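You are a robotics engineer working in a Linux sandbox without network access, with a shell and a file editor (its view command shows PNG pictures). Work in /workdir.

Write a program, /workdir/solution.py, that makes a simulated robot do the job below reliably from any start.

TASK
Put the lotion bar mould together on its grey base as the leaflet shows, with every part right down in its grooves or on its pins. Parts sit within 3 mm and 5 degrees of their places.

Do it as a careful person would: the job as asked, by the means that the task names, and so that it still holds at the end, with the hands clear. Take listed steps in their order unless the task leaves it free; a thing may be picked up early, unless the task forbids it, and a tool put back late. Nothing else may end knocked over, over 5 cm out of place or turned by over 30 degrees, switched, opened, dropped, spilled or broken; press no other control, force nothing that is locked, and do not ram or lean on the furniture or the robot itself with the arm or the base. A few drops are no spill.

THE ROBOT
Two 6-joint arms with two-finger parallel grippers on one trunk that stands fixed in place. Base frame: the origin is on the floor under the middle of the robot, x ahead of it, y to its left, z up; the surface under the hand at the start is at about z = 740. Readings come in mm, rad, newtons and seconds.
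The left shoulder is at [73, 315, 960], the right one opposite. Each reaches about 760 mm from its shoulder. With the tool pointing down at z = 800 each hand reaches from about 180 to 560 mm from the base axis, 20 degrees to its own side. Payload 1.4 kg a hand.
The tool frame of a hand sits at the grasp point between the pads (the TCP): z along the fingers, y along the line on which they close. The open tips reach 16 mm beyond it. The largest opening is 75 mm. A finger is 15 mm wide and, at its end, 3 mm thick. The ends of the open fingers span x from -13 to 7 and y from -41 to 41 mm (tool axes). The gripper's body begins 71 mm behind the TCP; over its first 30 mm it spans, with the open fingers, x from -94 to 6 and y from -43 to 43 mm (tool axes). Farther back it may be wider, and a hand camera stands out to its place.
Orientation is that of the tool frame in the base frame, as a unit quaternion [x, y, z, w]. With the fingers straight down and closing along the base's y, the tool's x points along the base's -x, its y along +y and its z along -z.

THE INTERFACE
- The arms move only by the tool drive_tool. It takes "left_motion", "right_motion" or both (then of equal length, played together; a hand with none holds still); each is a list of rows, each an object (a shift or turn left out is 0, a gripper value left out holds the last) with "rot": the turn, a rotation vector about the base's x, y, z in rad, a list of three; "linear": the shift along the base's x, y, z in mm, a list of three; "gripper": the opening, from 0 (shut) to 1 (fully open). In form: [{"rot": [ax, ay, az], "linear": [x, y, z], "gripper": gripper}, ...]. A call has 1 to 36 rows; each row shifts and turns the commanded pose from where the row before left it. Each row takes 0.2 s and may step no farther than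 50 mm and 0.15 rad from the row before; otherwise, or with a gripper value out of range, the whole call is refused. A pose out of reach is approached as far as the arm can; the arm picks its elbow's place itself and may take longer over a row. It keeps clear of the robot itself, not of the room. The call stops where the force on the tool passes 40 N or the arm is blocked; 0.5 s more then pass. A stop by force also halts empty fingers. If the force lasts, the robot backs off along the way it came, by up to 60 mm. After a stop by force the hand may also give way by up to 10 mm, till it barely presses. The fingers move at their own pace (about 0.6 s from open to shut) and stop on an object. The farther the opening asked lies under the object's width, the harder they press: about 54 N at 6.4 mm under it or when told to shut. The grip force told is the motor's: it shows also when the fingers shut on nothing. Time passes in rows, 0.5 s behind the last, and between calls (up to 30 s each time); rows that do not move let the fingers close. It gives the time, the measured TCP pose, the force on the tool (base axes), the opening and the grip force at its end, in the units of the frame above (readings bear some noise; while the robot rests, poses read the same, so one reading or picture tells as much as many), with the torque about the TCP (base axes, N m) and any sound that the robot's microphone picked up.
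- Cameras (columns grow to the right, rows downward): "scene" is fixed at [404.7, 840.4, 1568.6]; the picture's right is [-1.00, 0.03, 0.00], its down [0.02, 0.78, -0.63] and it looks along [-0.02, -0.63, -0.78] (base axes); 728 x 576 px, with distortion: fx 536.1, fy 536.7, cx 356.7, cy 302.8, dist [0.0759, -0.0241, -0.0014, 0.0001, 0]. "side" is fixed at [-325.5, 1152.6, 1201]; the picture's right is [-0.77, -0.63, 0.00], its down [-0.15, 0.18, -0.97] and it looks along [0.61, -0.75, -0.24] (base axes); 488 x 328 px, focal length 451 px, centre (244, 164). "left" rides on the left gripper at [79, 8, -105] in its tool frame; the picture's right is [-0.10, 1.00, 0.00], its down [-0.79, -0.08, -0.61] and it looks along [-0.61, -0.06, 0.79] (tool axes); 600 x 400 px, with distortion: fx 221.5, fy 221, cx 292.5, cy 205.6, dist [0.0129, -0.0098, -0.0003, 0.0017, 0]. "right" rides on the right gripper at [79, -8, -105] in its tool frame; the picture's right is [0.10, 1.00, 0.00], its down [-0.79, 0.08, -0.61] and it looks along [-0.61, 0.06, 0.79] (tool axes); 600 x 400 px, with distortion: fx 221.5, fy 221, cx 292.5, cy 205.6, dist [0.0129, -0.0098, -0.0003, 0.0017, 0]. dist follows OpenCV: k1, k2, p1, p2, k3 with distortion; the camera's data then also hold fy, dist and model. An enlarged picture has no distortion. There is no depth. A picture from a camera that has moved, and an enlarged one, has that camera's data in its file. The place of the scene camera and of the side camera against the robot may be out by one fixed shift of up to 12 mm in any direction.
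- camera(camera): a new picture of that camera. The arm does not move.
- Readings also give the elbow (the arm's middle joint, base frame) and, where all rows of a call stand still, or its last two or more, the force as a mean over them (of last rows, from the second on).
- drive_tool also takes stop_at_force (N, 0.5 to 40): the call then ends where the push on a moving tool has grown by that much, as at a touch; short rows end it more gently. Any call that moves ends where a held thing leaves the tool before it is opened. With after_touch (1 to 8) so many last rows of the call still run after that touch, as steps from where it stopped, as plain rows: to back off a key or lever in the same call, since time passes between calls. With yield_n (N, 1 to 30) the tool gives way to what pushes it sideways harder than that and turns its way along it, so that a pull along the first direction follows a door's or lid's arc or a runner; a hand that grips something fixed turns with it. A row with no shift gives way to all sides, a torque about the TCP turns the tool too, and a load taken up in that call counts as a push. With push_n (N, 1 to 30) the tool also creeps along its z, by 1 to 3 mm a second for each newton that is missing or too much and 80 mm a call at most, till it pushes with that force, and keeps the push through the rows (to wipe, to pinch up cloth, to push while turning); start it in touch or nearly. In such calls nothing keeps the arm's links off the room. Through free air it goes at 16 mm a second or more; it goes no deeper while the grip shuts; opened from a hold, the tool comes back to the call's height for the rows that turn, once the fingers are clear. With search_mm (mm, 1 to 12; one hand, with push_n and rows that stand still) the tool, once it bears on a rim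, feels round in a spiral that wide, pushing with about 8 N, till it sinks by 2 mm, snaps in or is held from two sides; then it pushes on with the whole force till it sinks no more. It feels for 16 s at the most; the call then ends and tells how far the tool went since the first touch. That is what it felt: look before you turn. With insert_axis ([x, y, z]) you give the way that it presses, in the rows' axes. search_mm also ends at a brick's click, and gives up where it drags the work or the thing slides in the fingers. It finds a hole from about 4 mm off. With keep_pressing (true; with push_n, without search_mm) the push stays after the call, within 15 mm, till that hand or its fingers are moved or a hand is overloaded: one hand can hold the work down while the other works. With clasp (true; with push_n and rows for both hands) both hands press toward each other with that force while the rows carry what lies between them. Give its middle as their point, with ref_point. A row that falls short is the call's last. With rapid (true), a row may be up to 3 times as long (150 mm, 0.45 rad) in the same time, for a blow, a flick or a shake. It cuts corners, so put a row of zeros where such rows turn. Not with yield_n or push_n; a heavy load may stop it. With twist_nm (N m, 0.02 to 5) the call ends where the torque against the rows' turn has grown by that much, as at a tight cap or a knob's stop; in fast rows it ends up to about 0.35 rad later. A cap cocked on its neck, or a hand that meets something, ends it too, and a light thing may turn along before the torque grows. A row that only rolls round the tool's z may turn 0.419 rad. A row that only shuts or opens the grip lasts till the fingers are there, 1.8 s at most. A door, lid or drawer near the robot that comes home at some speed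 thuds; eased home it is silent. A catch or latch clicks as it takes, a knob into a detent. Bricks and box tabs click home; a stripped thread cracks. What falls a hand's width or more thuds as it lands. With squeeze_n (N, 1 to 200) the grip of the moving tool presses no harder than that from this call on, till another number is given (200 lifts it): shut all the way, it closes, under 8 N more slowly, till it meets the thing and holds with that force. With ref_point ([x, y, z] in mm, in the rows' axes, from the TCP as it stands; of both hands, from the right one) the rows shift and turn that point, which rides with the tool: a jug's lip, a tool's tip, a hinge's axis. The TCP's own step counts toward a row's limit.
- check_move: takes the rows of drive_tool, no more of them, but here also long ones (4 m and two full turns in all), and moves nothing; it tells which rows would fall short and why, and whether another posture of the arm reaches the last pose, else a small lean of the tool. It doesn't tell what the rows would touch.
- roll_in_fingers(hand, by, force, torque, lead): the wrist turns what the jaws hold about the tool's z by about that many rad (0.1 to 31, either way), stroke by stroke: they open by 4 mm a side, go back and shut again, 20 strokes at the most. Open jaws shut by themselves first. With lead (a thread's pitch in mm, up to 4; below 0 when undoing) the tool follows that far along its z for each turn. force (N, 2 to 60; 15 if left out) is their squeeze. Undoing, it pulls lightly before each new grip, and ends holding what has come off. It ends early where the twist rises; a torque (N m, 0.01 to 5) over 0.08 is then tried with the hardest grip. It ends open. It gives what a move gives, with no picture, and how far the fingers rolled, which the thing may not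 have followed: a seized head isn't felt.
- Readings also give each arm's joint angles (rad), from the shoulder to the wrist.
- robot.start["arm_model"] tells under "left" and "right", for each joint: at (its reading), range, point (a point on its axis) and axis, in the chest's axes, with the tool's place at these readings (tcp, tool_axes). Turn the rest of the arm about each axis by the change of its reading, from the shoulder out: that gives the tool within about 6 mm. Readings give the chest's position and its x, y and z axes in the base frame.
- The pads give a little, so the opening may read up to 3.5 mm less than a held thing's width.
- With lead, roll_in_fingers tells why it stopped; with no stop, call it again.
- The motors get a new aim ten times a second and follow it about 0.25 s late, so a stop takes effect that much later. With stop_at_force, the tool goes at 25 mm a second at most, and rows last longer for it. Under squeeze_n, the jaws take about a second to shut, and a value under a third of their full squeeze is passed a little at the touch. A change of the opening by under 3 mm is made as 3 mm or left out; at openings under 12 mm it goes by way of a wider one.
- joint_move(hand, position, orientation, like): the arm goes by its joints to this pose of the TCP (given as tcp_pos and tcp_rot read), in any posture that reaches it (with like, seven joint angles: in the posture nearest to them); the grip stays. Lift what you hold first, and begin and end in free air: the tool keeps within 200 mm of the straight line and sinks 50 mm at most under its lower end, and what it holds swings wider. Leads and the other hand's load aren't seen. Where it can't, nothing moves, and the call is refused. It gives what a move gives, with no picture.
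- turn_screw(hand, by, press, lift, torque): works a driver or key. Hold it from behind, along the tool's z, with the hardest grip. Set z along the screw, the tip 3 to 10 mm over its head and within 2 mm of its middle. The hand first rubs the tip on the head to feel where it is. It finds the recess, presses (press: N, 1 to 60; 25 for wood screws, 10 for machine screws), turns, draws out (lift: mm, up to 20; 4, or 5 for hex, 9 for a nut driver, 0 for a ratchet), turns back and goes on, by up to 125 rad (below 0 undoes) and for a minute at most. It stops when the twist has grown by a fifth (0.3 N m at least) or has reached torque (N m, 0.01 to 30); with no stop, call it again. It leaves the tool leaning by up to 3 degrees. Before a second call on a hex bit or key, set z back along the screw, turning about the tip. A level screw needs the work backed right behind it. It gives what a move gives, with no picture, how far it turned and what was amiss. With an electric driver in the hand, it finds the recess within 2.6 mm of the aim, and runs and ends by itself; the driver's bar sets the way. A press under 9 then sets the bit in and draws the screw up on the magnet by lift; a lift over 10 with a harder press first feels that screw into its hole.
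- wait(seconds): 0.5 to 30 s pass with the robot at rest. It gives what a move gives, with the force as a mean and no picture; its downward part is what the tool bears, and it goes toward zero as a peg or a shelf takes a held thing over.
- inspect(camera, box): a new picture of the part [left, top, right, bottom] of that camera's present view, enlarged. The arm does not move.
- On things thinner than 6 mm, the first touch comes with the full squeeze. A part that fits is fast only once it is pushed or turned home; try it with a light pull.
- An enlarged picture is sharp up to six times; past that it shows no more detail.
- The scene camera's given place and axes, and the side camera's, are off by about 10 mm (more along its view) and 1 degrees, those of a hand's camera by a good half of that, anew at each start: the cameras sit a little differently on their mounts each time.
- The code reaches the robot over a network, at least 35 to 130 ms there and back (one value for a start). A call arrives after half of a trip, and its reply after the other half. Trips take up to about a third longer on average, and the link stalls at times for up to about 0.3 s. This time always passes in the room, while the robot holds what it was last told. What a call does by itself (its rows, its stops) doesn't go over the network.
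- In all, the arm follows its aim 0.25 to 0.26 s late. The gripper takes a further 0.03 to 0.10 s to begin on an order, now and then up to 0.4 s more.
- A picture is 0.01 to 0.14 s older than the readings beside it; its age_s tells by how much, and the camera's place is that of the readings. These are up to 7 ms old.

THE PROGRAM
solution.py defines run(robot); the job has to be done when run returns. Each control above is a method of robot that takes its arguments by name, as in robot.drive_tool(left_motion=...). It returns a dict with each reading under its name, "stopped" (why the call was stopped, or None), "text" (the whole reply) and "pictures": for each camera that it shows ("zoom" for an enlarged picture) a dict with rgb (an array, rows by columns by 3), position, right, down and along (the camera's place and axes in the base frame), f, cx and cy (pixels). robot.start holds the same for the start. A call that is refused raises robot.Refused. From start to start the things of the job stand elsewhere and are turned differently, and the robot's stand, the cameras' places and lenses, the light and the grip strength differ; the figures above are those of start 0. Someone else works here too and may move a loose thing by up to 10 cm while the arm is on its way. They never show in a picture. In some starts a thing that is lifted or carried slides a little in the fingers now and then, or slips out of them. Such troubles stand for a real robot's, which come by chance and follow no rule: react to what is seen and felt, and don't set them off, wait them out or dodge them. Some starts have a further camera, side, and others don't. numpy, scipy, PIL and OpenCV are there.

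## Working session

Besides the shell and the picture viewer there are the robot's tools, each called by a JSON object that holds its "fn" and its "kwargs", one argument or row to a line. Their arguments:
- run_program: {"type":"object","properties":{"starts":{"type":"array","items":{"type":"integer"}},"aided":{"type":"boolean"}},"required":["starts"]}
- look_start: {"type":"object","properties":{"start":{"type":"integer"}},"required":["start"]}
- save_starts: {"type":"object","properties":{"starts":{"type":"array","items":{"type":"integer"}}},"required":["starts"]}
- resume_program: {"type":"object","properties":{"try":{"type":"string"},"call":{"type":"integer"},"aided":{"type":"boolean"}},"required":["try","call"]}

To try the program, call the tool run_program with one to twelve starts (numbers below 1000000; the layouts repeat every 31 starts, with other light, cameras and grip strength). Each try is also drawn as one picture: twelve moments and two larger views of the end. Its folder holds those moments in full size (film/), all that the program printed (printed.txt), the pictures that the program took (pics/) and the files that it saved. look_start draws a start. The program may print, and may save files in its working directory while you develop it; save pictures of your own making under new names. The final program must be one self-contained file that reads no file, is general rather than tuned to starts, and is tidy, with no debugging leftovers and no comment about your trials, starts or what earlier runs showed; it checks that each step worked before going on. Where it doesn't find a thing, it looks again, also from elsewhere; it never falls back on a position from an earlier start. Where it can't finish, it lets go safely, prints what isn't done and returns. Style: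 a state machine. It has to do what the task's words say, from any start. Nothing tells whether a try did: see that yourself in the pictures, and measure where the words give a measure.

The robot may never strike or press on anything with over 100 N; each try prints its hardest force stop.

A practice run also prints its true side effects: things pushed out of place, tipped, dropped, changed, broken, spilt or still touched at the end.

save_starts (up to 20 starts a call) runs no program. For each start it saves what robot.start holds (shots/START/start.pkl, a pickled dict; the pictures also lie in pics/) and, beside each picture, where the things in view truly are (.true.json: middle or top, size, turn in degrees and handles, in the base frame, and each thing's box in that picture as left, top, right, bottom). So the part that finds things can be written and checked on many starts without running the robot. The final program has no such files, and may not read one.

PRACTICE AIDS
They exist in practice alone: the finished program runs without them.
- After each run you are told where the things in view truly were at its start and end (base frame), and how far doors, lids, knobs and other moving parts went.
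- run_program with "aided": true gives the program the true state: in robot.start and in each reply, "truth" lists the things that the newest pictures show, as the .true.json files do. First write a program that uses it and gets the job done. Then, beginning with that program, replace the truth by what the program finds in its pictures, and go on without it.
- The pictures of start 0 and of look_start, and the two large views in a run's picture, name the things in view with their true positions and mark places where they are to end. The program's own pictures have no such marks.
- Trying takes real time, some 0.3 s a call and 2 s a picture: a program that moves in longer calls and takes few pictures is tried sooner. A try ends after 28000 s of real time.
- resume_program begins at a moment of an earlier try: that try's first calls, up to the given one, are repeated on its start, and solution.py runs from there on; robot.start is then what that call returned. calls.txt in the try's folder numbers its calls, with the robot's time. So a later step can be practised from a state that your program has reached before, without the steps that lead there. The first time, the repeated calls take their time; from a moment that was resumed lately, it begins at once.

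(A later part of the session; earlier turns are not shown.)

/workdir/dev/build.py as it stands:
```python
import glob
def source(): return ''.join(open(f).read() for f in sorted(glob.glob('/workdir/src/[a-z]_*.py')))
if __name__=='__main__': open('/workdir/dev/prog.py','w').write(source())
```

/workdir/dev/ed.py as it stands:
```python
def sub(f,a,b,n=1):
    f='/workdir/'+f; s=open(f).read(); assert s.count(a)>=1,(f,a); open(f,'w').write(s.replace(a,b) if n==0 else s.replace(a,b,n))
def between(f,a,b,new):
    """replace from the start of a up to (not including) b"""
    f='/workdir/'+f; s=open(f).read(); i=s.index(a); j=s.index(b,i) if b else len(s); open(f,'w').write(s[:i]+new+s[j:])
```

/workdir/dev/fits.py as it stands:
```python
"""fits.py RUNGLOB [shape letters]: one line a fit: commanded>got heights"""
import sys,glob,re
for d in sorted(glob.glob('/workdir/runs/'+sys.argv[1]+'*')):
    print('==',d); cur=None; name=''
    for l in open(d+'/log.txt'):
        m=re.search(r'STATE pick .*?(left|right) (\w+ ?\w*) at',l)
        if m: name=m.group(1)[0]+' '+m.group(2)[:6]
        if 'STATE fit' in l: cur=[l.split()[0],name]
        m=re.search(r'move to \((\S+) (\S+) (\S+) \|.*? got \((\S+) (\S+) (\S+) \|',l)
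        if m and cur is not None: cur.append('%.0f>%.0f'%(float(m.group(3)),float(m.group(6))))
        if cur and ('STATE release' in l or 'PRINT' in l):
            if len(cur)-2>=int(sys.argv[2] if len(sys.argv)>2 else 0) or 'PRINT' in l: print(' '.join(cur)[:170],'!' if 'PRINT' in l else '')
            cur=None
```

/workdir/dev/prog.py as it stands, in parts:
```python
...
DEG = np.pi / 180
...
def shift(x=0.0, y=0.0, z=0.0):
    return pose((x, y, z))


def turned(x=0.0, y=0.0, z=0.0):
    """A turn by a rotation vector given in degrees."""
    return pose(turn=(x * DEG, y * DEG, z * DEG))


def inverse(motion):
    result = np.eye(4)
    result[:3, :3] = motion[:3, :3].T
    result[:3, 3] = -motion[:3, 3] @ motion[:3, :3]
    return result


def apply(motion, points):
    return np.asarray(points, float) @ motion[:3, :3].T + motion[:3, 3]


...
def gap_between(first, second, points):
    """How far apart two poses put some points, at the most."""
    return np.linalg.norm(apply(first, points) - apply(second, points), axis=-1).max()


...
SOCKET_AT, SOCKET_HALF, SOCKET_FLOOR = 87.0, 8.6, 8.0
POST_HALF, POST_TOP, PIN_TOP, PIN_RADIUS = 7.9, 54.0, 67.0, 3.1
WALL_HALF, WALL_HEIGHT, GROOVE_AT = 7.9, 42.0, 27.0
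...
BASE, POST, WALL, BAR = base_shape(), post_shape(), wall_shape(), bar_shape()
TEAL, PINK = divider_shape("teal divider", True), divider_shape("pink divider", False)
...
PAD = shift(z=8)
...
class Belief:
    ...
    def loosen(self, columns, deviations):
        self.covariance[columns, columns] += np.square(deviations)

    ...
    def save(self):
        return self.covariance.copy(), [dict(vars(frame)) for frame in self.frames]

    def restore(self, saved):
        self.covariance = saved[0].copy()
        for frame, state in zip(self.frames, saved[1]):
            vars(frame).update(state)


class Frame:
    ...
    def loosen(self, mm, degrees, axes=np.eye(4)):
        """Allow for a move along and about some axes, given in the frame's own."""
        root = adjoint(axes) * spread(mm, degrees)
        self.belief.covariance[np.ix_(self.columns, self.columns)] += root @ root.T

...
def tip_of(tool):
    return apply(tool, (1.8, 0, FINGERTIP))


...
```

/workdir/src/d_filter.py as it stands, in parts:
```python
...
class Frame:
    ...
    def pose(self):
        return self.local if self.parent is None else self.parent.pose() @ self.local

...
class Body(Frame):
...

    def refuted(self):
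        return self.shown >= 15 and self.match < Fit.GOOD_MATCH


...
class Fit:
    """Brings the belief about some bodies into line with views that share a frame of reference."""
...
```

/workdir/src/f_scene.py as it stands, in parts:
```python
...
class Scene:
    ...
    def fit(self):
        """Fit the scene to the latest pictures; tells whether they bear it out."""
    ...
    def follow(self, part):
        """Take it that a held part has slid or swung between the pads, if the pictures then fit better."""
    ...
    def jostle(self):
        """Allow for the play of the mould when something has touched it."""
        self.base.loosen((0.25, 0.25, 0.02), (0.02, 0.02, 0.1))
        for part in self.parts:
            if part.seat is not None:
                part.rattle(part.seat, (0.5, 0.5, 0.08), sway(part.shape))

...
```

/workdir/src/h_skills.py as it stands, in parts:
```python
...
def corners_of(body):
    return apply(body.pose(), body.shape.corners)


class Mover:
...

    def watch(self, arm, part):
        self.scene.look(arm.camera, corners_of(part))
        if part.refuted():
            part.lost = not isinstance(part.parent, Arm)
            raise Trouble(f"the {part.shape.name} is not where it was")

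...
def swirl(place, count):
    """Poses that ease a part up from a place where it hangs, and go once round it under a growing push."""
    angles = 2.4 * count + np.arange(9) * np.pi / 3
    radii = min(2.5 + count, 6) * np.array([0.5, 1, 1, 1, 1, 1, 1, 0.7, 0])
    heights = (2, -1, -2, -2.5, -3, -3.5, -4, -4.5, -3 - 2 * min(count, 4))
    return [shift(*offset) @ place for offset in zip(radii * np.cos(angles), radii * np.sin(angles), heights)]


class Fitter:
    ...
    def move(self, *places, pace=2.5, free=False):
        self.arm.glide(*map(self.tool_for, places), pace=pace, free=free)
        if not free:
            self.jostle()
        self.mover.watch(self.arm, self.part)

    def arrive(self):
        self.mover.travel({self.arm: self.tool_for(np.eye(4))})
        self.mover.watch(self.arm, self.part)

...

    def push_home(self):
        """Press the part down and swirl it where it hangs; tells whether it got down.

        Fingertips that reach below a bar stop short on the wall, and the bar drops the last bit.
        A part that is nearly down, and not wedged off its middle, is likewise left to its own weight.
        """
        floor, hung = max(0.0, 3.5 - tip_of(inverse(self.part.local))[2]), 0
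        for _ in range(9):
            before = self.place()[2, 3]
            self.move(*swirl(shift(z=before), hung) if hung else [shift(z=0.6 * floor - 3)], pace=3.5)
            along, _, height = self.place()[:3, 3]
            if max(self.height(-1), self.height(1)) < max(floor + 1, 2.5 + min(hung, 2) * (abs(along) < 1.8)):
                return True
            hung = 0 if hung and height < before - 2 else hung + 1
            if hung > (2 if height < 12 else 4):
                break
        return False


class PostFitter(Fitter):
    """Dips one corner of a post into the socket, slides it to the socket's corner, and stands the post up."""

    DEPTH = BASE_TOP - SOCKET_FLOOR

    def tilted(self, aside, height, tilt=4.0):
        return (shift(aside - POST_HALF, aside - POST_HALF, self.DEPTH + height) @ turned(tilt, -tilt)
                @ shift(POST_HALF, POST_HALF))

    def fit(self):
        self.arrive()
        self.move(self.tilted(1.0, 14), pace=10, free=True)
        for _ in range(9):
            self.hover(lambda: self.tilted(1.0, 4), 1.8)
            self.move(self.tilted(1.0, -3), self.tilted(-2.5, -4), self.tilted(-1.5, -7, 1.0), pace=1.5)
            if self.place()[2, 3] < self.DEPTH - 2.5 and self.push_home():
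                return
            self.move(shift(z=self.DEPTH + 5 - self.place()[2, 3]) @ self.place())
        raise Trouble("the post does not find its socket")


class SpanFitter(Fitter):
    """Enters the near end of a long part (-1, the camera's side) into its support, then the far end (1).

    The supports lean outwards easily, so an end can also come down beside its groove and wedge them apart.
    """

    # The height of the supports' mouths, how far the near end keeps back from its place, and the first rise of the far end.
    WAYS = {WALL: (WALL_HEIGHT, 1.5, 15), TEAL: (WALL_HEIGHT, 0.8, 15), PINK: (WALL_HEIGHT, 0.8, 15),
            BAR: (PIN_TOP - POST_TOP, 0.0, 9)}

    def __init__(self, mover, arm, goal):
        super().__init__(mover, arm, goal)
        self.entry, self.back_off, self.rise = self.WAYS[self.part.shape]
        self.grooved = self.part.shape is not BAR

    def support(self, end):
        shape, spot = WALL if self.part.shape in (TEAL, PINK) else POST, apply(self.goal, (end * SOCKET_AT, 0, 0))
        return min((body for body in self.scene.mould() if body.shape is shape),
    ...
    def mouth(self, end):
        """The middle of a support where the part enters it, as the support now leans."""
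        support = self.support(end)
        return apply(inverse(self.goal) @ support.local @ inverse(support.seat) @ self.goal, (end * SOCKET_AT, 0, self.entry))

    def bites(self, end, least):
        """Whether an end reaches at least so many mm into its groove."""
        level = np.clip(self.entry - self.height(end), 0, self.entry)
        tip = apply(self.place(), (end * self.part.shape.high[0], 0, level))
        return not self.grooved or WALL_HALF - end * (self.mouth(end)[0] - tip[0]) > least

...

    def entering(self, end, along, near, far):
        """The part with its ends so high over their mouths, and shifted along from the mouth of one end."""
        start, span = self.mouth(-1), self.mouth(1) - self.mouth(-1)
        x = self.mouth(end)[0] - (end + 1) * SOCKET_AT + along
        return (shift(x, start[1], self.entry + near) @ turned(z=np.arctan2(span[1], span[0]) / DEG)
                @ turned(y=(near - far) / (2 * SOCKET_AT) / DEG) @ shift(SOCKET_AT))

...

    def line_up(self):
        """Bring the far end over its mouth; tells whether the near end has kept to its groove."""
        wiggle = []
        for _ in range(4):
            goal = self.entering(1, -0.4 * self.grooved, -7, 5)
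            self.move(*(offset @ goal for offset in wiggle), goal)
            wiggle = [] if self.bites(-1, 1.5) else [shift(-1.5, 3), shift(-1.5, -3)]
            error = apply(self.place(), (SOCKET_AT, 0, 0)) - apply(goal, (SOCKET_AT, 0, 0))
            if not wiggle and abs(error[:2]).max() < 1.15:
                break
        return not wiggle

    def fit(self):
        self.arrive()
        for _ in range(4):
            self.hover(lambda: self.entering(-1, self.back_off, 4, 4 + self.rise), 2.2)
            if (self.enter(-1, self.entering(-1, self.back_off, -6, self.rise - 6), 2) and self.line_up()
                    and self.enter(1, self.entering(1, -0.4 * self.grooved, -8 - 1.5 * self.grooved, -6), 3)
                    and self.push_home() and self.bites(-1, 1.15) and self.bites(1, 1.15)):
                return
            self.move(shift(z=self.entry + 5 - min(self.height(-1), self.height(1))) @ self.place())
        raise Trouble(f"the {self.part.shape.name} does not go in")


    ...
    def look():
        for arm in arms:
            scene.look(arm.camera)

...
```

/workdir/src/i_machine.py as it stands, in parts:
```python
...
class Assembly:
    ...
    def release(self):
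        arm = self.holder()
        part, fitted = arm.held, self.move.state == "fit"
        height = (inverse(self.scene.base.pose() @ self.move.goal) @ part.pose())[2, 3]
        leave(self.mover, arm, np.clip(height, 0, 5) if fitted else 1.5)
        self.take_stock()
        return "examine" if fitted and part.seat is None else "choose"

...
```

```bash
cd /workdir && python3 - <<'E'
import sys; sys.path.insert(0,'dev')
from ed import *
between('src/f_scene.py','    def follow(self, part):','    def jostle(self):','''    def follow(self, part):
        """Take it that a held part has swung between the pads, or else slid, if the pictures then fit better."""
        start, place = self.belief.save(), part.local
        best, to_beat = start, part.match + 0.08
        guesses = [(0.5, 0, 0)] + [(3.3, slide, 0) for slide in (0, 5, 10)]
        guesses += [(3.3, 4, sign * swing) for swing in (9, 19, 31) for sign in (1, -1)]
        for count, (play, slide, swing) in enumerate(guesses if part.shown >= 25 else ()):
            part.local = PAD @ shift(z=slide) @ turned(y=swing) @ inverse(PAD) @ place
            part.loosen((play, 0.2, play), (0.4, 4.5, 0.4), inverse(part.local) @ PAD)
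            moved = self.fit() and gap_between(place, part.local, part.shape.corners) > 1.5
            if moved and part.shown >= 25 and part.match > to_beat:
                best, to_beat = self.belief.save(), part.match + 0.04
            self.belief.restore(start)
            if to_beat > (0.64 if count else 0.9):
                break
        self.belief.restore(best)

''')
E
python3 dev/build.py; cd dev; (python3 inhand.py 027_start30:594,027_start21:516 pink,teal > /tmp/a1.txt 2>&1 &) ; python3 inhand.py 027_start25:432:742,027_start29:584 pink,teal; sleep 15; cat /tmp/a1.txt
```

```text
start25 t 432 first -47.1 40.7 -28.6 jumps 441:(-47.3 40.6 -29.2 m0.79) 456:(-47.4 39.8 -27.8 m0.85) 504:(-46.6 39.2 -27.1 m0.72) 507:(-46.4 38.8 -26.6 m0.85) 522:(-45.5 38.9 -27.4 m0.96) 564:(-46.8 38.9 -24.7 m0.72) 570:(-45.7 39.8 -28.4 m0.84) 576:(-46.0 39.5 -27.6 m0.93) | low 3.2/-0.7 7.1/2.3 5.4/1.1 3.9/0.2 8.2/3.4 3.5/0.1 5.8/1.9 2.2/-0.7 3.1/-0.1 6.1/0.4 6.7/0.8 6.7/1.0 4.0/0.9 7.0/-1.6 8.1/-5.8 7.3/5.0 1.0/0.0 minm 0.25
start29 p 584 first -5.8 42.6 -12.1 jumps 602:(-5.5 42.7 -13.1 m0.92) | low 1.5/0.4 1.5/0.4 0.9/0.7 minm 0.88
start30 p 594 first -5.6 42.8 -17.9 jumps 603:(-3.9 39.6 -18.7 m0.93) 645:(-4.5 39.3 -17.5 m0.94) 669:(-4.1 40.4 -19.0 m0.92) 690:(-4.9 40.3 -17.4 m0.89) | low 4.7/0.3 4.9/0.1 4.2/0.4 3.5/0.2 3.6/0.3 3.8/0.4 3.0/1.6 3.1/1.7 3.2/1.7 3.3/-0.0 3.4/0.0 3.8/0.3 4.1/-0.8 4.7/-1.2 3.9/-0.7 minm 0.78
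start21 t 516 first -16.7 40.8 -12.2 jumps 531:(-15.4 38.5 -14.0 m0.92) | low 4.6/-0.4 4.5/-0.1 4.4/0.2 4.3/0.1 4.2/-0.0 4.0/0.1 minm 0.78
```

```bash
cd /workdir && python3 - <<'E'
import sys; sys.path.insert(0,'dev')
from ed import *
sub('src/f_scene.py','guesses if part.shown >= 25 else ()','guesses if part.in_view() else ()')
sub('src/f_scene.py','if moved and part.shown >= 25 and','if moved and part.in_view() and')
sub('src/d_filter.py','''    def refuted(self):
        return self.shown >= 15 and self.match < Fit.GOOD_MATCH
''','''    def in_view(self):
        return self.shown >= 25

    def refuted(self):
        return self.in_view() and self.match < Fit.GOOD_MATCH
''')
sub('src/h_skills.py','''    def watch(self, arm, part):
        self.scene.look(arm.camera, corners_of(part))
''','''    def watch(self, arm, part, focus=None):
        self.scene.look(arm.camera, corners_of(part) if focus is None else focus)
''')
sub('src/h_skills.py','''    def jostle(self):
        self.scene.jostle()

    def move(''','''    def jostle(self):
        self.scene.jostle()

    def focus(self):
        return corners_of(self.part)

    def move(''')
sub('src/h_skills.py','''            self.jostle()
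        self.mover.watch(self.arm, self.part)
''','''            self.jostle()
        self.mover.watch(self.arm, self.part, self.focus())
''')
between('src/h_skills.py','    def push_home(self):','class PostFitter','''    def push_home(self, leeway):
        """Press the part down and swirl it where it hangs; tells whether it got down.

        Fingertips that reach below a bar stop short on the wall, and the bar drops the last bit.
        A part that still hangs after a swirl, by less than the leeway, is likewise left to its own weight.
        """
        floor, hung = max(0.0, 3.5 - tip_of(inverse(self.part.local))[2]), 0
        for count in range(9):
            before = self.place()[2, 3]
            self.move(*swirl(shift(z=before), hung) if hung else [shift(z=0.6 * floor - 3)], pace=3.5)
            if max(self.height(-1), self.height(1)) < max(floor + 1, leeway if count else 2.5):
                return True
            height = self.place()[2, 3]
            hung = 0 if hung and height < before - 2 else hung + 1
            if hung > (2 if height < 12 else 4):
                break
        return False


''')
sub('src/h_skills.py','self.DEPTH - 2.5 and self.push_home():','self.DEPTH - 2.5 and self.push_home(4.0):')
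sub('src/h_skills.py','''    # The height of the supports' mouths, how far the near end keeps back from its place, and the first rise of the far end.
    WAYS = {WALL: (WALL_HEIGHT, 1.5, 15), TEAL: (WALL_HEIGHT, 0.8, 15), PINK: (WALL_HEIGHT, 0.8, 15),
            BAR: (PIN_TOP - POST_TOP, 0.0, 9)}
''','''    # The height of the supports' mouths; how far the near end first keeps back, and the far end up; the leeway.
    WAYS = {WALL: (WALL_HEIGHT, 1.5, 15, 4.5), TEAL: (WALL_HEIGHT, 0.8, 15, 9.0), PINK: (WALL_HEIGHT, 0.8, 15, 9.0),
            BAR: (PIN_TOP - POST_TOP, 0.0, 9, 4.5)}
''')
sub('src/h_skills.py','self.entry, self.back_off, self.rise = self.WAYS','self.entry, self.back_off, self.rise, self.leeway = self.WAYS')
sub('src/h_skills.py','and self.push_home() and self.bites(-1, 1.15)','and self.push_home(self.leeway) and self.bites(-1, 1.15)')
sub('src/h_skills.py','''    def entering(self, end, along, near, far):''','''    def focus(self):
        corners = self.part.shape.corners
        return np.r_[apply(self.part.pose(), corners[corners[:, 0] < 0]),
                     apply(self.scene.base.pose() @ self.goal, [self.mouth(-1), self.mouth(1)])]

    def entering(self, end, along, near, far):''')
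between('src/h_skills.py','    def line_up(self):','    def fit(self):\n        self.arrive()\n        for _ in range(4):','''    def line_up(self):
        """Bring the far end over its mouth; tells whether the near end has kept to its groove."""
        wiggle, lag = [np.eye(4)], np.zeros(2)
        for _ in range(4):
            goal = self.entering(1, -0.4 * self.grooved, -7, 5)
            nudged = goal @ shift(lag[0] - SOCKET_AT) @ turned(z=lag[1] / (2 * SOCKET_AT) / DEG) @ shift(SOCKET_AT)
            self.move(*(offset @ nudged for offset in wiggle))
            error = (apply(goal, (SOCKET_AT, 0, 0)) - apply(self.place(), (SOCKET_AT, 0, 0)))[:2]
            if not self.bites(-1, 1.5):
                wiggle, lag = [shift(-1.5, 3), shift(-1.5, -3), np.eye(4)], np.zeros(2)
            elif abs(error).max() > 1.15:
                wiggle, lag = [np.eye(4)], lag + 0.5 * np.clip(error, -1.5, 1.5)
            else:
                break
        return self.bites(-1, 1.5)

''')
sub('src/i_machine.py','np.clip(height, 0, 5) if fitted','np.clip(height, 0, 9) if fitted')
E
python3 dev/build.py; grep -n "shown >\|shown <" src/*.py | cut -c1-170
```

```text
src/d_filter.py:113:        return self.shown >= 25
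src/f_scene.py:200:        return (shown < 120 or match > 0.22) and any(
src/f_scene.py:201:            shown > 30 and match > least for (shown, match), least in ((agreement(anchors), 0.42), (agreement(bodies), 0.55)))
src/f_scene.py:232:        self.in_doubt |= any(part.shown > 80 and part.match < 0.2 for part in self.bodies()[2:])
src/f_scene.py:236:        strays = [part for part in self.bodies()[2:] if part.parent not in self.arms and part.shown > 30 and part.match < 0.5]
src/i_machine.py:115:                if part.parent not in self.arms and part.shown > 30 and abs(scene.on_board(part.pose())[1, 3] - spot[1]) < 130:
```

```bash
cd /workdir && python3 - <<'E'
import sys; sys.path.insert(0,'dev')
from ed import *
sub('src/d_filter.py','return self.shown >= 25','return self.shown > 30')
sub('src/f_scene.py','part.parent not in self.arms and part.shown > 30 and','part.parent not in self.arms and part.in_view() and')
sub('src/i_machine.py','part.shown > 30 and','part.in_view() and')
E
python3 dev/build.py; cat dev/hook_drops.py; sed -n 1,200p dev/drops.py | cut -c1-220; cat dev/t_plan2.py | cut -c1-220
```

```text
# practice only: lets parts fall on purpose and records pictures of them for the finder
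import random, os, pickle
rng=random.Random(int(abs(RB.start['left_tcp_pos'][0]*1000))); S=A.scene; os.makedirs('drops',exist_ok=True)
def advance(until):
    while A.state and not until(): log('STATE',A.state); A.step()
def dump(tag,part):
    pics=[dict(p,rgb=cv2.imencode('.png',np.ascontiguousarray(p['rgb']))[1]) for p in RB.pics[-len(S.views):]]
    H.P(open('drops/%04d_%s.pkl'%(RB.n,tag),'wb')).dump(dict(pics=pics,scene=S,part=part,truth=RB.truth))
def drop(pick):
    take(A.mover,pick); arm,part=pick.arm,pick.part
    goal=S.base.pose()@pick.seat@inverse(part.local)
    mv=Planner(S,pick.seat,False).seating(arm,part,inverse(part.local),1)
    if mv.cost<np.inf: goal=S.base.pose()@mv.goal@inverse(part.local@mv.relabel)
    path=arm.high_path(goal,A.mover.floor()); n=rng.randint(4,len(path)-1); rows=arm.rows_along(path[:n+1]); rows[-2]={**rows[-2],'gripper':(pick.grasp.width+6)/75}; arm.opening=pick.grasp.width+6
    drive({arm:rows}); part.rebase(S.board); part.lost=True; arm.held=None
    log('DROP',part.shape.name,n,len(path),vec(part.local)); k=S.parts.index(part)
    A.mover.park(); spot=apply(part.local,part.shape.middle)[:2]
    S.look(A.overseer,apply(S.board.pose()@shift(*spot),list(itertools.product((-170,170),(-130,130),(0,50))))); dump('%02d_scene'%k,part)
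    for aside in (-40,40):
        for a in sorted(A.arms,key=lambda a:-a.side*apply(S.board.pose(),(*spot,0))[1]):
            tool=A.mover.viewpoint(a,spot,aside)
            if tool is not None:
                A.mover.travel({a:tool},FULL_OPENING); S.look(a.camera,apply(S.board.pose()@shift(*spot),list(itertools.product((-120,120),(-120,120),(0,50))))); dump('%02d_%s'%(k,a.name),part); break
first=H.CFG.get('assemble',0)
advance(lambda:A.state=='pick' and len(A.seated())>=first)
todo=[p for p in S.parts if p.seat is None]; rng.shuffle(todo)
for part in todo[:H.CFG.get('drops',8)]:
    try:
        seats=list(dict(STEPS)[part.shape]); rng.shuffle(seats)
        for seat in seats:
            pick=Planner(S,seat,False).direct(part,part.pose())
            if pick.cost<np.inf: drop(pick); break
    except Trouble as e:
        log('TROUBLE',e)
        for arm in A.arms:
            if arm.held: arm.held.rebase(S.board); arm.held.lost=True; arm.held=None
            arm.grip(40)
A.state=None
from dbg import *
import prog, harness, glob, sys
from prog import *
NAME={POST:'corner post',WALL:'mould wall',TEAL:'teal divider',PINK:'pink divider',BAR:'lock bar'}
def load(f):
    d=harness.load(f); S=d['scene']
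    pics=[dict(p,rgb=cv2.imdecode(p['rgb'],1)) for p in d['pics']]; it=iter(pics); cam=S.camera
    cam.picture=lambda region=None:View(next(it)); cam.region_around=lambda p:None
    S.photograph(cam,0 if len(pics)>1 else None); d['pics']=pics; return d,S,d['part']
def groups(pat):
    G={}
    for f in sorted(glob.glob('/workdir/runs/%s/drops/*.pkl'%pat)): G.setdefault((f.split('/')[3],int(f.split('_')[-2])),[]).append(f)
    return G
def truth(run,d,S,part,used):
    t0=[t for t in pickle.load(open('/workdir/shots/%d/start.pkl'%(int(run.split('start')[1])%31),'rb')).get('truth',[])]
    import json; n=int(run.split('start')[1])%31; seen=[]
    for c in ['scene','left','right','side']: seen+=json.load(open(f'/workdir/shots/{n}/pics/000_{c}.true.json'))['things']
    td=[t['centre'] for t in seen if t['name']=='teal divider']; o=np.array([td[0][0],max(t[1] for t in td)+147,749])
    known=[apply(S.on_board(p.pose()),p.shape.middle) for p in S.parts if p.shape is part.shape and not p.lost]+used
    c=[(np.array(t['centre'])-o,t) for t in d['truth'] if t['name']==NAME[part.shape]]
    c=[x for x in c if all(np.linalg.norm(x[0]-k)>7 for k in known)]
    return min(c,key=lambda x:np.linalg.norm(x[0]-part.local[:3,3])) if c else (None,None)
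if __name__=='__main__':
    ims=[]; used={}
    for (run,k),fs in groups(sys.argv[1]).items():
        d,S,part=load(fs[0]); c,t=truth(run,d,S,part,used.setdefault((run,part.shape),[]))
        if t is None: print(run,k,part.shape.name,'no truth'); continue
        used[run,part.shape].append(c); print(run,k,part.shape.name,len(fs),c,'moved %.0f'%np.linalg.norm((c-part.local[:3,3])[:2]),'yaw',t['yaw'],'tilt',t['tilt'],np.array(t['foot_top_z'])-749)
        d,S,part=load(fs[-1]); v=S.views[0]; u=v.project(apply(inverse(S.on_board(S.camera.pose())),[c]))[0]
        im=cv2.getRectSubPix(d['pics'][0]['rgb'],(250,200),tuple(np.clip(u,0,v.size))); cv2.putText(im,'%s/%d'%(run[9:],k),(2,14),0,.5,(255,0,255),1); ims.append(im)
    sheet(ims,7)
from t_plan import *
def plan(S,parts,seats,pick=max):
    for th in (False,True):
        ks=[k for k in (Planner(S,x,th).pick(parts) for x in seats) if k.cost<np.inf]
        if ks: return pick(ks,key=lambda k:k.cost),th
    raise Trouble('no plan')
def carry(S,k,out):
    arm,g=k.arm,k.grasp
    for _ in range(3):
        for th in (False,True):
            m=Planner(S,k.seat,th).onward(arm,k.part,g.local,g.width)
            if m.cost<np.inf: break
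        else: raise Trouble('no route')
        if m.state!='hand_over': break
        arm,g=S.other(arm),m.grasp; out.append('H')
    k.part.put(S.base,m.goal,1,1); return m.state=='fit'
if __name__=='__main__':
  for s in ([int(a) for a in sys.argv[1:]] or range(31)):
    S,bx,by=world(s); out=[]; t=time.time()
    try:
      for shape,seats in STEPS:
        parts=[p for p in S.parts if p.shape is shape]; seats=list(seats); out.append('|'); keep=None
        while seats:
            k,th=plan(S,[keep.part] if keep else parts,[keep.seat] if keep else seats); keep=k
            out.append('T'*th+desc(k))
            if carry(S,k,out): seats=[x for x in seats if x is not k.seat]; parts.remove(k.part); keep=None
            else: out.append('rest')
            if len(out)>45: raise Trouble('loop')
    except Trouble as e: out.append(str(e))
    print(s,int(bx),int(by),' '.join(out),'t%.0f'%(time.time()-t),flush=True)
```

{"fn": "run_program", "kwargs": {
  "starts": [56,61,32,33,34,35,36,37]
}}

```text
start 56: the program ran to its end; ended at 708 s after 720 calls; force stops 0; side effects: none; picture: runs/028_start56/film.png
truly, at the start (base frame, mm): corner post middle [524.0, 472.0, 782.0], turned -90.0 degrees; corner post middle [524.0, 424.0, 782.0], turned -90.0 degrees; corner post middle [580.0, 472.0, 782.0], turned -90.0 degrees; corner post middle [580.0, 424.0, 782.0], turned -90.0 degrees; mould wall middle [552.0, 374.0, 770.0], turned 0.0 degrees; mould wall middle [494.0, 511.0, 769.0], turned 89.0 degrees; mould wall middle [552.0, 276.0, 770.0], turned 0.0 degrees; mould wall middle [475.0, 232.0, 770.0], turned -169.0 degrees; teal divider middle [552.0, -67.0, 770.0], turned 0.0 degrees; teal divider middle [552.0, -163.0, 770.0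], turned 0.0 degrees; pink divider middle [552.0, -115.0, 770.0], turned 0.0 degrees; pink divider middle [552.0, -211.0, 770.0], turned 0.0 degrees; lock bar middle [552.0, -261.0, 762.0], turned 0.0 degrees; lock bar middle [552.0, -311.0, 762.0], turned 0.0 degrees
truly, at the end (base frame, mm): corner post middle [468.0, -9.0, 790.0], turned -89.0 degrees; corner post middle [642.0, -7.0, 790.0], turned -90.0 degrees; corner post middle [640.0, 167.0, 790.0], turned -89.0 degrees; corner post middle [466.0, 165.0, 790.0], turned -89.0 degrees; mould wall middle [641.0, 80.0, 790.0], turned -89.0 degrees; mould wall middle [466.0, 79.0, 790.0], turned -90.0 degrees; mould wall middle [553.0, 166.0, 790.0], turned 1.0 degrees; mould wall middle [555.0, -8.0, 790.0], turned -179.0 degrees; teal divider middle [580.0, 80.0, 790.0], turned 91.0 degrees; teal divider middle [526.0, 79.0, 790.0], turned 91.0 degrees; pink divider middle [553.0, 106.0, 790.0], turned 1.0 degrees; pink divider middle [554.0, 53.0, 790.0], turned 1.0 degrees; lock bar middle [641.0, 80.0, 816.0], turned 91.0 degrees; lock bar middle [467.0, 78.0, 816.0], turned 91.0 degrees
The mould is put together.
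calls 720 state None seated 14 real 1184 {'inspect': 267, 'drive_tool': 795}

start 61: the program ran to its end; ended at 716 s after 733 calls; force stops 0; side effects: none; picture: runs/028_start61/film.png
truly, at the start (base frame, mm): corner post middle [474.0, 472.0, 782.0], turned -90.0 degrees; corner post middle [474.0, 424.0, 782.0], turned -90.0 degrees; corner post middle [530.0, 472.0, 782.0], turned -90.0 degrees; corner post middle [530.0, 424.0, 782.0], turned -90.0 degrees; mould wall middle [502.0, 374.0, 770.0], turned 0.0 degrees; mould wall middle [392.0, 484.0, 770.0], turned 114.0 degrees; mould wall middle [543.0, 266.0, 770.0], turned 174.0 degrees; mould wall middle [502.0, 227.0, 770.0], turned 0.0 degrees; teal divider middle [502.0, -67.0, 770.0], turned 0.0 degrees; teal divider middle [502.0, -163.0, 770.0], turned 0.0 degrees; pink divider middle [502.0, -115.0, 770.0], turned 0.0 degrees; pink divider middle [502.0, -211.0, 770.0], turned 0.0 degrees; lock bar middle [502.0, -261.0, 762.0], turned 0.0 degrees; lock bar middle [502.0, -311.0, 762.0], turned 0.0 degrees
truly, at the end (base frame, mm): corner post middle [411.0, -9.0, 790.0], turned -89.0 degrees; corner post middle [585.0, -7.0, 790.0], turned -89.0 degrees; corner post middle [582.0, 167.0, 790.0], turned -89.0 degrees; corner post middle [408.0, 165.0, 790.0], turned -89.0 degrees; mould wall middle [409.0, 78.0, 790.0], turned -89.0 degrees; mould wall middle [495.0, 166.0, 790.0], turned 1.0 degrees; mould wall middle [498.0, -8.0, 790.0], turned -179.0 degrees; mould wall middle [584.0, 81.0, 790.0], turned -89.0 degrees; teal divider middle [524.0, 80.0, 790.0], turned 91.0 degrees; teal divider middle [470.0, 79.0, 790.0], turned 91.0 degrees; pink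 divider middle [497.0, 106.0, 790.0], turned 1.0 degrees; pink divider middle [498.0, 53.0, 790.0], turned 1.0 degrees; lock bar middle [409.0, 78.0, 816.0], turned 91.0 degrees; lock bar middle [583.0, 81.0, 816.0], turned 91.0 degrees
The mould is put together.
calls 733 state None seated 14 real 1245 {'inspect': 240, 'drive_tool': 880}

start 32: the program ran to its end; ended at 803 s after 864 calls; force stops 0; side effects: none; picture: runs/028_start32/film.png
truly, at the start (base frame, mm): corner post middle [474.0, 372.0, 782.0], turned -90.0 degrees; corner post middle [474.0, 324.0, 782.0], turned -90.0 degrees; corner post middle [530.0, 372.0, 782.0], turned -90.0 degrees; corner post middle [530.0, 324.0, 782.0], turned -90.0 degrees; mould wall middle [502.0, 274.0, 770.0], turned 0.0 degrees; mould wall middle [502.0, 225.0, 770.0], turned 0.0 degrees; mould wall middle [502.0, 176.0, 770.0], turned 0.0 degrees; mould wall middle [502.0, 127.0, 770.0], turned 0.0 degrees; teal divider middle [502.0, -167.0, 770.0], turned 0.0 degrees; teal divider middle [502.0, -263.0, 770.0], turned 0.0 degrees; pink divider middle [502.0, -215.0, 770.0], turned 0.0 degrees; pink divider middle [502.0, -311.0, 770.0], turned 0.0 degrees; lock bar middle [502.0, -361.0, 762.0], turned 0.0 degrees; lock bar middle [502.0, -411.0, 762.0], turned 0.0 degrees
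truly, at the end (base frame, mm): corner post middle [414.0, -107.0, 790.0], turned -180.0 degrees; corner post middle [588.0, -107.0, 790.0], turned -90.0 degrees; corner post middle [414.0, 67.0, 790.0], turned -90.0 degrees; corner post middle [588.0, 67.0, 790.0], turned -90.0 degrees; mould wall middle [414.0, -20.0, 790.0], turned -90.0 degrees; mould wall middle [501.0, 68.0, 790.0], turned 0.0 degrees; mould wall middle [501.0, -107.0, 790.0], turned 0.0 degrees; mould wall middle [588.0, -19.0, 790.0], turned -90.0 degrees; teal divider middle [528.0, -19.0, 790.0], turned 90.0 degrees; teal divider middle [474.0, -20.0, 790.0], turned 90.0 degrees; pink divider middle [501.0, 8.0, 790.0], turned 0.0 degrees; pink divider middle [500.0, -46.0, 790.0], turned 0.0 degrees; lock bar middle [414.0, -20.0, 816.0], turned 90.0 degrees; lock bar middle [588.0, -19.0, 816.0], turned 90.0 degrees
Trouble in state pick: the pictures do not match the kit
Trouble in state pick: the pictures do not match the kit
Trouble in state pick: the pictures do not match the kit
The mould is put together.
calls 864 state None seated 14 real 1349 {'inspect': 289, 'drive_tool': 943}

start 33: the program ran to its end; ended at 906 s after 786 calls; force stops 0; side effects: none; picture: runs/028_start33/film.png
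truly, at the start (base frame, mm): corner post middle [524.0, 372.0, 782.0], turned -90.0 degrees; corner post middle [524.0, 324.0, 782.0], turned -90.0 degrees; corner post middle [580.0, 372.0, 782.0], turned -90.0 degrees; corner post middle [580.0, 324.0, 782.0], turned -90.0 degrees; mould wall middle [552.0, 274.0, 770.0], turned 0.0 degrees; mould wall middle [533.0, 457.0, 761.0], turned -174.0 degrees; mould wall middle [552.0, 176.0, 770.0], turned 0.0 degrees; mould wall middle [532.0, 131.0, 770.0], turned -11.0 degrees; teal divider middle [552.0, -167.0, 770.0], turned 0.0 degrees; teal divider middle [552.0, -263.0, 770.0], turned 0.0 degrees; pink divider middle [552.0, -215.0, 770.0], turned 0.0 degrees; pink divider middle [552.0, -311.0, 770.0], turned 0.0 degrees; lock bar middle [552.0, -361.0, 762.0], turned 0.0 degrees; lock bar middle [552.0, -411.0, 762.0], turned 0.0 degrees
truly, at the end (base frame, mm): corner post middle [637.0, 68.0, 790.0], turned -90.0 degrees; corner post middle [636.0, -106.0, 790.0], turned -90.0 degrees; corner post middle [462.0, 68.0, 790.0], turned -90.0 degrees; corner post middle [462.0, -106.0, 790.0], turned 180.0 degrees; mould wall middle [549.0, 68.0, 790.0], turned 0.0 degrees; mould wall middle [637.0, -19.0, 790.0], turned 90.0 degrees; mould wall middle [462.0, -19.0, 790.0], turned -90.0 degrees; mould wall middle [549.0, -106.0, 790.0], turned 0.0 degrees; teal divider middle [522.0, -20.0, 790.0], turned 90.0 degrees; teal divider middle [576.0, -19.0, 790.0], turned 90.0 degrees; pink divider middle [548.0, -46.0, 790.0], turned 0.0 degrees; pink divider middle [549.0, 8.0, 790.0], turned 0.0 degrees; lock bar middle [462.0, -19.0, 816.0], turned 90.0 degrees; lock bar middle [637.0, -19.0, 816.0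], turned 90.0 degrees
Trouble in state fit: the move was stopped: stopped in row 6 (left hand): the held thing left the tool; the commanded pose is now the measured one
The mould is put together.
calls 786 state None seated 14 real 1390 {'inspect': 307, 'drive_tool': 870}

start 34: the program ran to its end; ended at 797 s after 760 calls; force stops 0; side effects: none; picture: runs/028_start34/film.png
truly, at the start (base frame, mm): corner post middle [524.0, 472.0, 782.0], turned -90.0 degrees; corner post middle [524.0, 424.0, 782.0], turned -90.0 degrees; corner post middle [580.0, 472.0, 782.0], turned -90.0 degrees; corner post middle [580.0, 424.0, 782.0], turned -90.0 degrees; mould wall middle [552.0, 374.0, 770.0], turned 0.0 degrees; mould wall middle [487.0, 571.0, 761.0], turned 144.0 degrees; mould wall middle [552.0, 276.0, 770.0], turned 0.0 degrees; mould wall middle [491.0, 213.0, 770.0], turned 177.0 degrees; teal divider middle [552.0, -67.0, 770.0], turned 0.0 degrees; teal divider middle [552.0, -163.0, 770.0], turned 0.0 degrees; pink divider middle [552.0, -115.0, 770.0], turned 0.0 degrees; pink divider middle [552.0, -211.0, 770.0], turned 0.0 degrees; lock bar middle [552.0, -261.0, 762.0], turned 0.0 degrees; lock bar middle [552.0, -311.0, 762.0], turned 0.0 degrees
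truly, at the end (base frame, mm): corner post middle [466.0, -10.0, 790.0], turned -89.0 degrees; corner post middle [640.0, -8.0, 790.0], turned -89.0 degrees; corner post middle [638.0, 167.0, 790.0], turned -89.0 degrees; corner post middle [464.0, 165.0, 790.0], turned -89.0 degrees; mould wall middle [465.0, 78.0, 790.0], turned -89.0 degrees; mould wall middle [553.0, -8.0, 790.0], turned -179.0 degrees; mould wall middle [551.0, 166.0, 790.0], turned 1.0 degrees; mould wall middle [640.0, 80.0, 790.0], turned 91.0 degrees; teal divider middle [579.0, 79.0, 790.0], turned 91.0 degrees; teal divider middle [525.0, 79.0, 790.0], turned 91.0 degrees; pink divider middle [552.0, 106.0, 790.0], turned 1.0 degrees; pink divider middle [553.0, 52.0, 790.0], turned 1.0 degrees; lock bar middle [639.0, 80.0, 816.0], turned 91.0 degrees; lock bar middle [465.0, 78.0, 816.0], turned 91.0 degrees
Trouble in state fit: the move was stopped: stopped in row 4 (left hand): the held thing left the tool; the commanded pose is now the measured one
The mould is put together.
calls 760 state None seated 14 real 1296 {'inspect': 239, 'drive_tool': 876}

start 35: the program ran to its end; ended at 696 s after 755 calls; force stops 0; side effects: none; picture: runs/028_start35/film.png
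truly, at the start (base frame, mm): corner post middle [474.0, 472.0, 782.0], turned -90.0 degrees; corner post middle [474.0, 424.0, 782.0], turned -90.0 degrees; corner post middle [530.0, 472.0, 782.0], turned -90.0 degrees; corner post middle [530.0, 424.0, 782.0], turned -90.0 degrees; mould wall middle [502.0, 374.0, 770.0], turned 0.0 degrees; mould wall middle [502.0, 325.0, 770.0], turned 0.0 degrees; mould wall middle [502.0, 276.0, 770.0], turned 0.0 degrees; mould wall middle [502.0, 227.0, 770.0], turned 0.0 degrees; teal divider middle [502.0, -67.0, 770.0], turned 0.0 degrees; teal divider middle [502.0, -163.0, 770.0], turned 0.0 degrees; pink divider middle [502.0, -115.0, 770.0], turned 0.0 degrees; pink divider middle [502.0, -211.0, 770.0], turned 0.0 degrees; lock bar middle [502.0, -261.0, 762.0], turned 0.0 degrees; lock bar middle [502.0, -311.0, 762.0], turned 0.0 degrees
truly, at the end (base frame, mm): corner post middle [416.0, -10.0, 790.0], turned -89.0 degrees; corner post middle [590.0, -7.0, 790.0], turned -89.0 degrees; corner post middle [587.0, 168.0, 790.0], turned -89.0 degrees; corner post middle [413.0, 164.0, 790.0], turned -89.0 degrees; mould wall middle [503.0, -8.0, 790.0], turned 1.0 degrees; mould wall middle [414.0, 77.0, 790.0], turned -89.0 degrees; mould wall middle [499.0, 166.0, 790.0], turned 1.0 degrees; mould wall middle [588.0, 81.0, 790.0], turned -89.0 degrees; teal divider middle [528.0, 79.0, 790.0], turned 91.0 degrees; teal divider middle [474.0, 78.0, 790.0], turned 91.0 degrees; pink divider middle [500.0, 106.0, 790.0], turned 1.0 degrees; pink divider middle [501.0, 52.0, 790.0], turned 1.0 degrees; lock bar middle [588.0, 81.0, 816.0], turned 91.0 degrees; lock bar middle [414.0, 77.0, 816.0], turned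 91.0 degrees
The mould is put together.
calls 755 state None seated 14 real 1209 {'inspect': 262, 'drive_tool': 841}

start 36: the program ran to its end; ended at 893 s after 857 calls; force stops 0; side effects: none; picture: runs/028_start36/film.png
truly, at the start (base frame, mm): corner post middle [524.0, 322.0, 782.0], turned -90.0 degrees; corner post middle [524.0, 274.0, 782.0], turned -90.0 degrees; corner post middle [580.0, 322.0, 782.0], turned -90.0 degrees; corner post middle [580.0, 274.0, 782.0], turned -90.0 degrees; mould wall middle [552.0, 224.0, 770.0], turned 0.0 degrees; mould wall middle [604.0, 180.0, 770.0], turned 172.0 degrees; mould wall middle [552.0, 126.0, 770.0], turned 0.0 degrees; mould wall middle [437.0, 77.0, 770.0], turned -178.0 degrees; teal divider middle [552.0, -217.0, 770.0], turned 0.0 degrees; teal divider middle [552.0, -313.0, 770.0], turned 0.0 degrees; pink divider middle [552.0, -265.0, 770.0], turned 0.0 degrees; pink divider middle [552.0, -361.0, 770.0], turned 0.0 degrees; lock bar middle [552.0, -411.0, 762.0], turned 0.0 degrees; lock bar middle [552.0, -461.0, 762.0], turned 0.0 degrees
truly, at the end (base frame, mm): corner post middle [638.0, 15.0, 790.0], turned -91.0 degrees; corner post middle [636.0, -159.0, 790.0], turned -91.0 degrees; corner post middle [463.0, 17.0, 790.0], turned -91.0 degrees; corner post middle [461.0, -157.0, 790.0], turned 179.0 degrees; mould wall middle [550.0, 16.0, 790.0], turned -1.0 degrees; mould wall middle [462.0, -70.0, 790.0], turned 89.0 degrees; mould wall middle [548.0, -158.0, 790.0], turned -1.0 degrees; mould wall middle [637.0, -72.0, 790.0], turned -91.0 degrees; teal divider middle [522.0, -71.0, 790.0], turned 89.0 degrees; teal divider middle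 [576.0, -71.0, 790.0], turned 90.0 degrees; pink divider middle [549.0, -44.0, 790.0], turned -1.0 degrees; pink divider middle [548.0, -98.0, 790.0], turned 0.0 degrees; lock bar middle [636.0, -72.0, 816.0], turned 89.0 degrees; lock bar middle [462.0, -70.0, 816.0], turned 89.0 degrees
The mould is put together.
calls 857 state None seated 14 real 1484 {'inspect': 327, 'drive_tool': 1006}

start 37: the program ran to its end; ended at 726 s after 733 calls; force stops 0; side effects: none; picture: runs/028_start37/film.png
truly, at the start (base frame, mm): corner post middle [474.0, 422.0, 782.0], turned -90.0 degrees; corner post middle [474.0, 374.0, 782.0], turned -90.0 degrees; corner post middle [530.0, 422.0, 782.0], turned -90.0 degrees; corner post middle [530.0, 374.0, 782.0], turned -90.0 degrees; mould wall middle [502.0, 324.0, 770.0], turned 0.0 degrees; mould wall middle [540.0, 523.0, 761.0], turned 174.0 degrees; mould wall middle [502.0, 226.0, 770.0], turned 0.0 degrees; mould wall middle [534.0, 172.0, 770.0], turned 167.0 degrees; teal divider middle [502.0, -117.0, 770.0], turned 0.0 degrees; teal divider middle [502.0, -213.0, 770.0], turned 0.0 degrees; pink divider middle [502.0, -165.0, 770.0], turned 0.0 degrees; pink divider middle [502.0, -261.0, 770.0], turned 0.0 degrees; lock bar middle [502.0, -311.0, 762.0], turned 0.0 degrees; lock bar middle [502.0, -361.0, 762.0], turned 0.0 degrees
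truly, at the end (base frame, mm): corner post middle [581.0, 119.0, 790.0], turned -90.0 degrees; corner post middle [583.0, -56.0, 790.0], turned -90.0 degrees; corner post middle [407.0, 117.0, 790.0], turned -89.0 degrees; corner post middle [408.0, -57.0, 790.0], turned -90.0 degrees; mould wall middle [495.0, 118.0, 790.0], turned 0.0 degrees; mould wall middle [408.0, 31.0, 790.0], turned 90.0 degrees; mould wall middle [496.0, -56.0, 790.0], turned 0.0 degrees; mould wall middle [582.0, 31.0, 790.0], turned 90.0 degrees; teal divider middle [523.0, 31.0, 790.0], turned 90.0 degrees; teal divider middle [469.0, 31.0, 790.0], turned 90.0 degrees; pink divider middle [495.0, 58.0, 790.0], turned 0.0 degrees; pink divider middle [496.0, 4.0, 790.0], turned 0.0 degrees; lock bar middle [582.0, 32.0, 816.0], turned 90.0 degrees; lock bar middle [408.0, 30.0, 816.0], turned 90.0 degrees
The mould is put together.
calls 733 state None seated 14 real 1206 {'inspect': 267, 'drive_tool': 792}
```

```bash
cd /workdir && grep -B3 -A1 "FAIL" runs/028_start32/log.txt | cut -c1-200; python3 dev/fits.py 028 11 | cut -c1-200; for s in 33 34; do grep -B4 -A22 STOPPED runs/028_start$s/log.txt | grep -v " look \|STATE \(choose\|route\|recover\|survey\|fit\)" | cut -c1-200; done
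```

```text
[678] STATE choose t=625 real=1076 
[678] STATE pick t=625 real=1080 right lock bar at (-0.5 -391.1 8.1 | -0.5 0.0 -0.1) seat (87.0 0.0 62.0 | 0.0 0.0 90.0) cost 2 approach (-17.2 0.0 11.8 | 0.0 -18.0 0.0) open 32 depth 14
[681]   look r  be0.95/41 bd0.71/937 lr0.69/112 lr0.99/207 tip [ 101.8 -385.4  100.7] w31.6
[684]   look r FAIL be0.95/41 bd0.71/937 lr0.69/112 lr0.99/207 tip [ 100.7 -389.8   29.7] w31.6
[684] PRINT Trouble in state pick: the pictures do not match the kit
--
[694] STATE choose t=645 real=1098 
[694] STATE pick t=645 real=1098 right lock bar at (-0.0 -390.5 8.3 | -0.5 0.0 -0.0) seat (87.0 0.0 62.0 | 0.0 0.0 90.0) cost 2 approach (-18.9 0.0 11.3 | 0.0 -24.0 0.0) open 32 depth 14
[697]   look r  be1.00/20 bd0.55/881 lr0.64/190 lr0.99/207 tip [  98.3 -389.5   96.3] w31.6
[700]   look r FAIL be1.00/20 bd0.55/881 lr0.64/190 lr0.99/207 tip [  99.9 -389.6   29.1] w31.6
[700] PRINT Trouble in state pick: the pictures do not match the kit
--
[710] STATE choose t=662 real=1117 
[710] STATE pick t=662 real=1117 right lock bar at (-0.5 -390.2 8.2 | -0.4 0.1 -0.2) seat (87.0 0.0 62.0 | 0.0 0.0 90.0) cost 2 approach (-18.9 0.0 11.3 | 0.0 -24.0 0.0) open 32 depth 14
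[713]   look r  be1.00/16 bd0.55/890 lr0.60/195 lr0.97/207 tip [ 101.  -388.4   96.8] w31.6
[716]   look r FAIL be1.00/16 bd0.55/890 lr0.60/195 lr0.97/207 tip [  99.1 -390.2   28.2] w31.6
[716] PRINT Trouble in state pick: the pictures do not match the kit
== /workdir/runs/028_start32
[444] r teal d 54>54 44>45 41>41 34>31 -3>3 -2>3 48>44 54>52 54>52 44>45 41>42 34>35 -3>3 -2>3 48>47 54>53 54>52 44>46 44>44 41>42 41>42 41>45 41>41 53>53 54>54 54>54 44> 
== /workdir/runs/028_start33
[312] l wall !
== /workdir/runs/028_start34
[287] l wall !
== /workdir/runs/028_start35
[416] r teal d 54>53 54>53 44>44 41>40 34>34 -3>1 48>46 54>53 54>53 44>48 44>44 41>42 41>40 41>40 34>34 -3>1 
== /workdir/runs/028_start36
[179] l corner 27>28 17>16 5>11 17>15 17>15 17>18 5>10 17>14 17>16 5>11 17>14 17>16 17>18 5>11 17>14 17>16 17>16 5>12 17>15 17>16 17>17 5>13 17>15 17>18 17>19 5>11 17>15  
[350] r wall 54>54 44>47 44>43 41>40 34>39 34>34 -3>2 47>45 54>54 54>54 44>42 41>40 41>40 34>34 -3>2 
== /workdir/runs/028_start37
== /workdir/runs/028_start56
== /workdir/runs/028_start61
[555] r pink d 54>52 54>53 54>53 44>45 41>42 41>42 41>40 34>38 34>38 34>33 -3>1 
[313] STOPPED stopped in row 6 (left hand): the held thing left the tool; the commanded pose is now the measured one
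[313] PRINT Trouble in state fit: the move was stopped: stopped in row 6 (left hand): the held thing left the tool; the commanded pose is now the measured one
[323] STATE search t=421 real=574 
[326]   guess wall near [  0. 196.] score 13.5 match 0.73 par 3 (-0.4 196.0 0.8 | -0.5 -0.1 0.1) mid [ -0. 196.  22.]
[329]   guess wall near [  0. 196.] score 15.8 match 0.75 par 42 (-0.2 196.0 0.4 | -0.1 -0.0 0.0) mid [ -0. 196.  21.]
[329] STATE search t=438 real=598 
[332]   guess wall near [-29. 154.] score 13.4 match 0.81 par 40 (-39.8 159.0 0.4 | -0.0 0.3 168.2) mid [-40. 159.  21.]
[335]   guess wall near [-29. 154.] score 13.5 match 0.82 par 46 (-39.8 159.2 42.3 | 18.5 179.0 -0.2) mid [-40. 159.  21.]
[335] STATE pick t=464 real=631 left wall at (-39.8 159.2 42.3 | 18.5 179.0 -0.2) seat (-0.0 -87.0 20.0 | 0.0 -0.0 180.0) cost 8 approach (64.2 -0.0 5.1 | 0.0 151.0 0.0) open 30 depth 20
[288] STOPPED stopped in row 4 (left hand): the held thing left the tool; the commanded pose is now the measured one
[288] PRINT Trouble in state fit: the move was stopped: stopped in row 4 (left hand): the held thing left the tool; the commanded pose is now the measured one
[299] STATE search t=351 real=496 
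[302]   guess wall near [ -6. 195.] score 10.8 match 0.86 par 19 (-9.7 196.9 42.5 | 0.5 -180.0 0.9) mid [-10. 197.  21.]
[305]   guess wall near [ -6. 195.] score 11.5 match 0.80 par 60 (-9.7 196.8 42.3 | -179.9 -0.6 -0.1) mid [-10. 197.  21.]
[305] STATE pick t=367 real=518 left wall at (-9.7 196.8 42.3 | -179.9 -0.6 -0.1) seat (0.0 87.0 20.0 | 0.0 0.0 0.0) cost 0 approach (-17.2 -0.0 4.2 | 177.8 0.0 -28.2) open 30 depth 20
```

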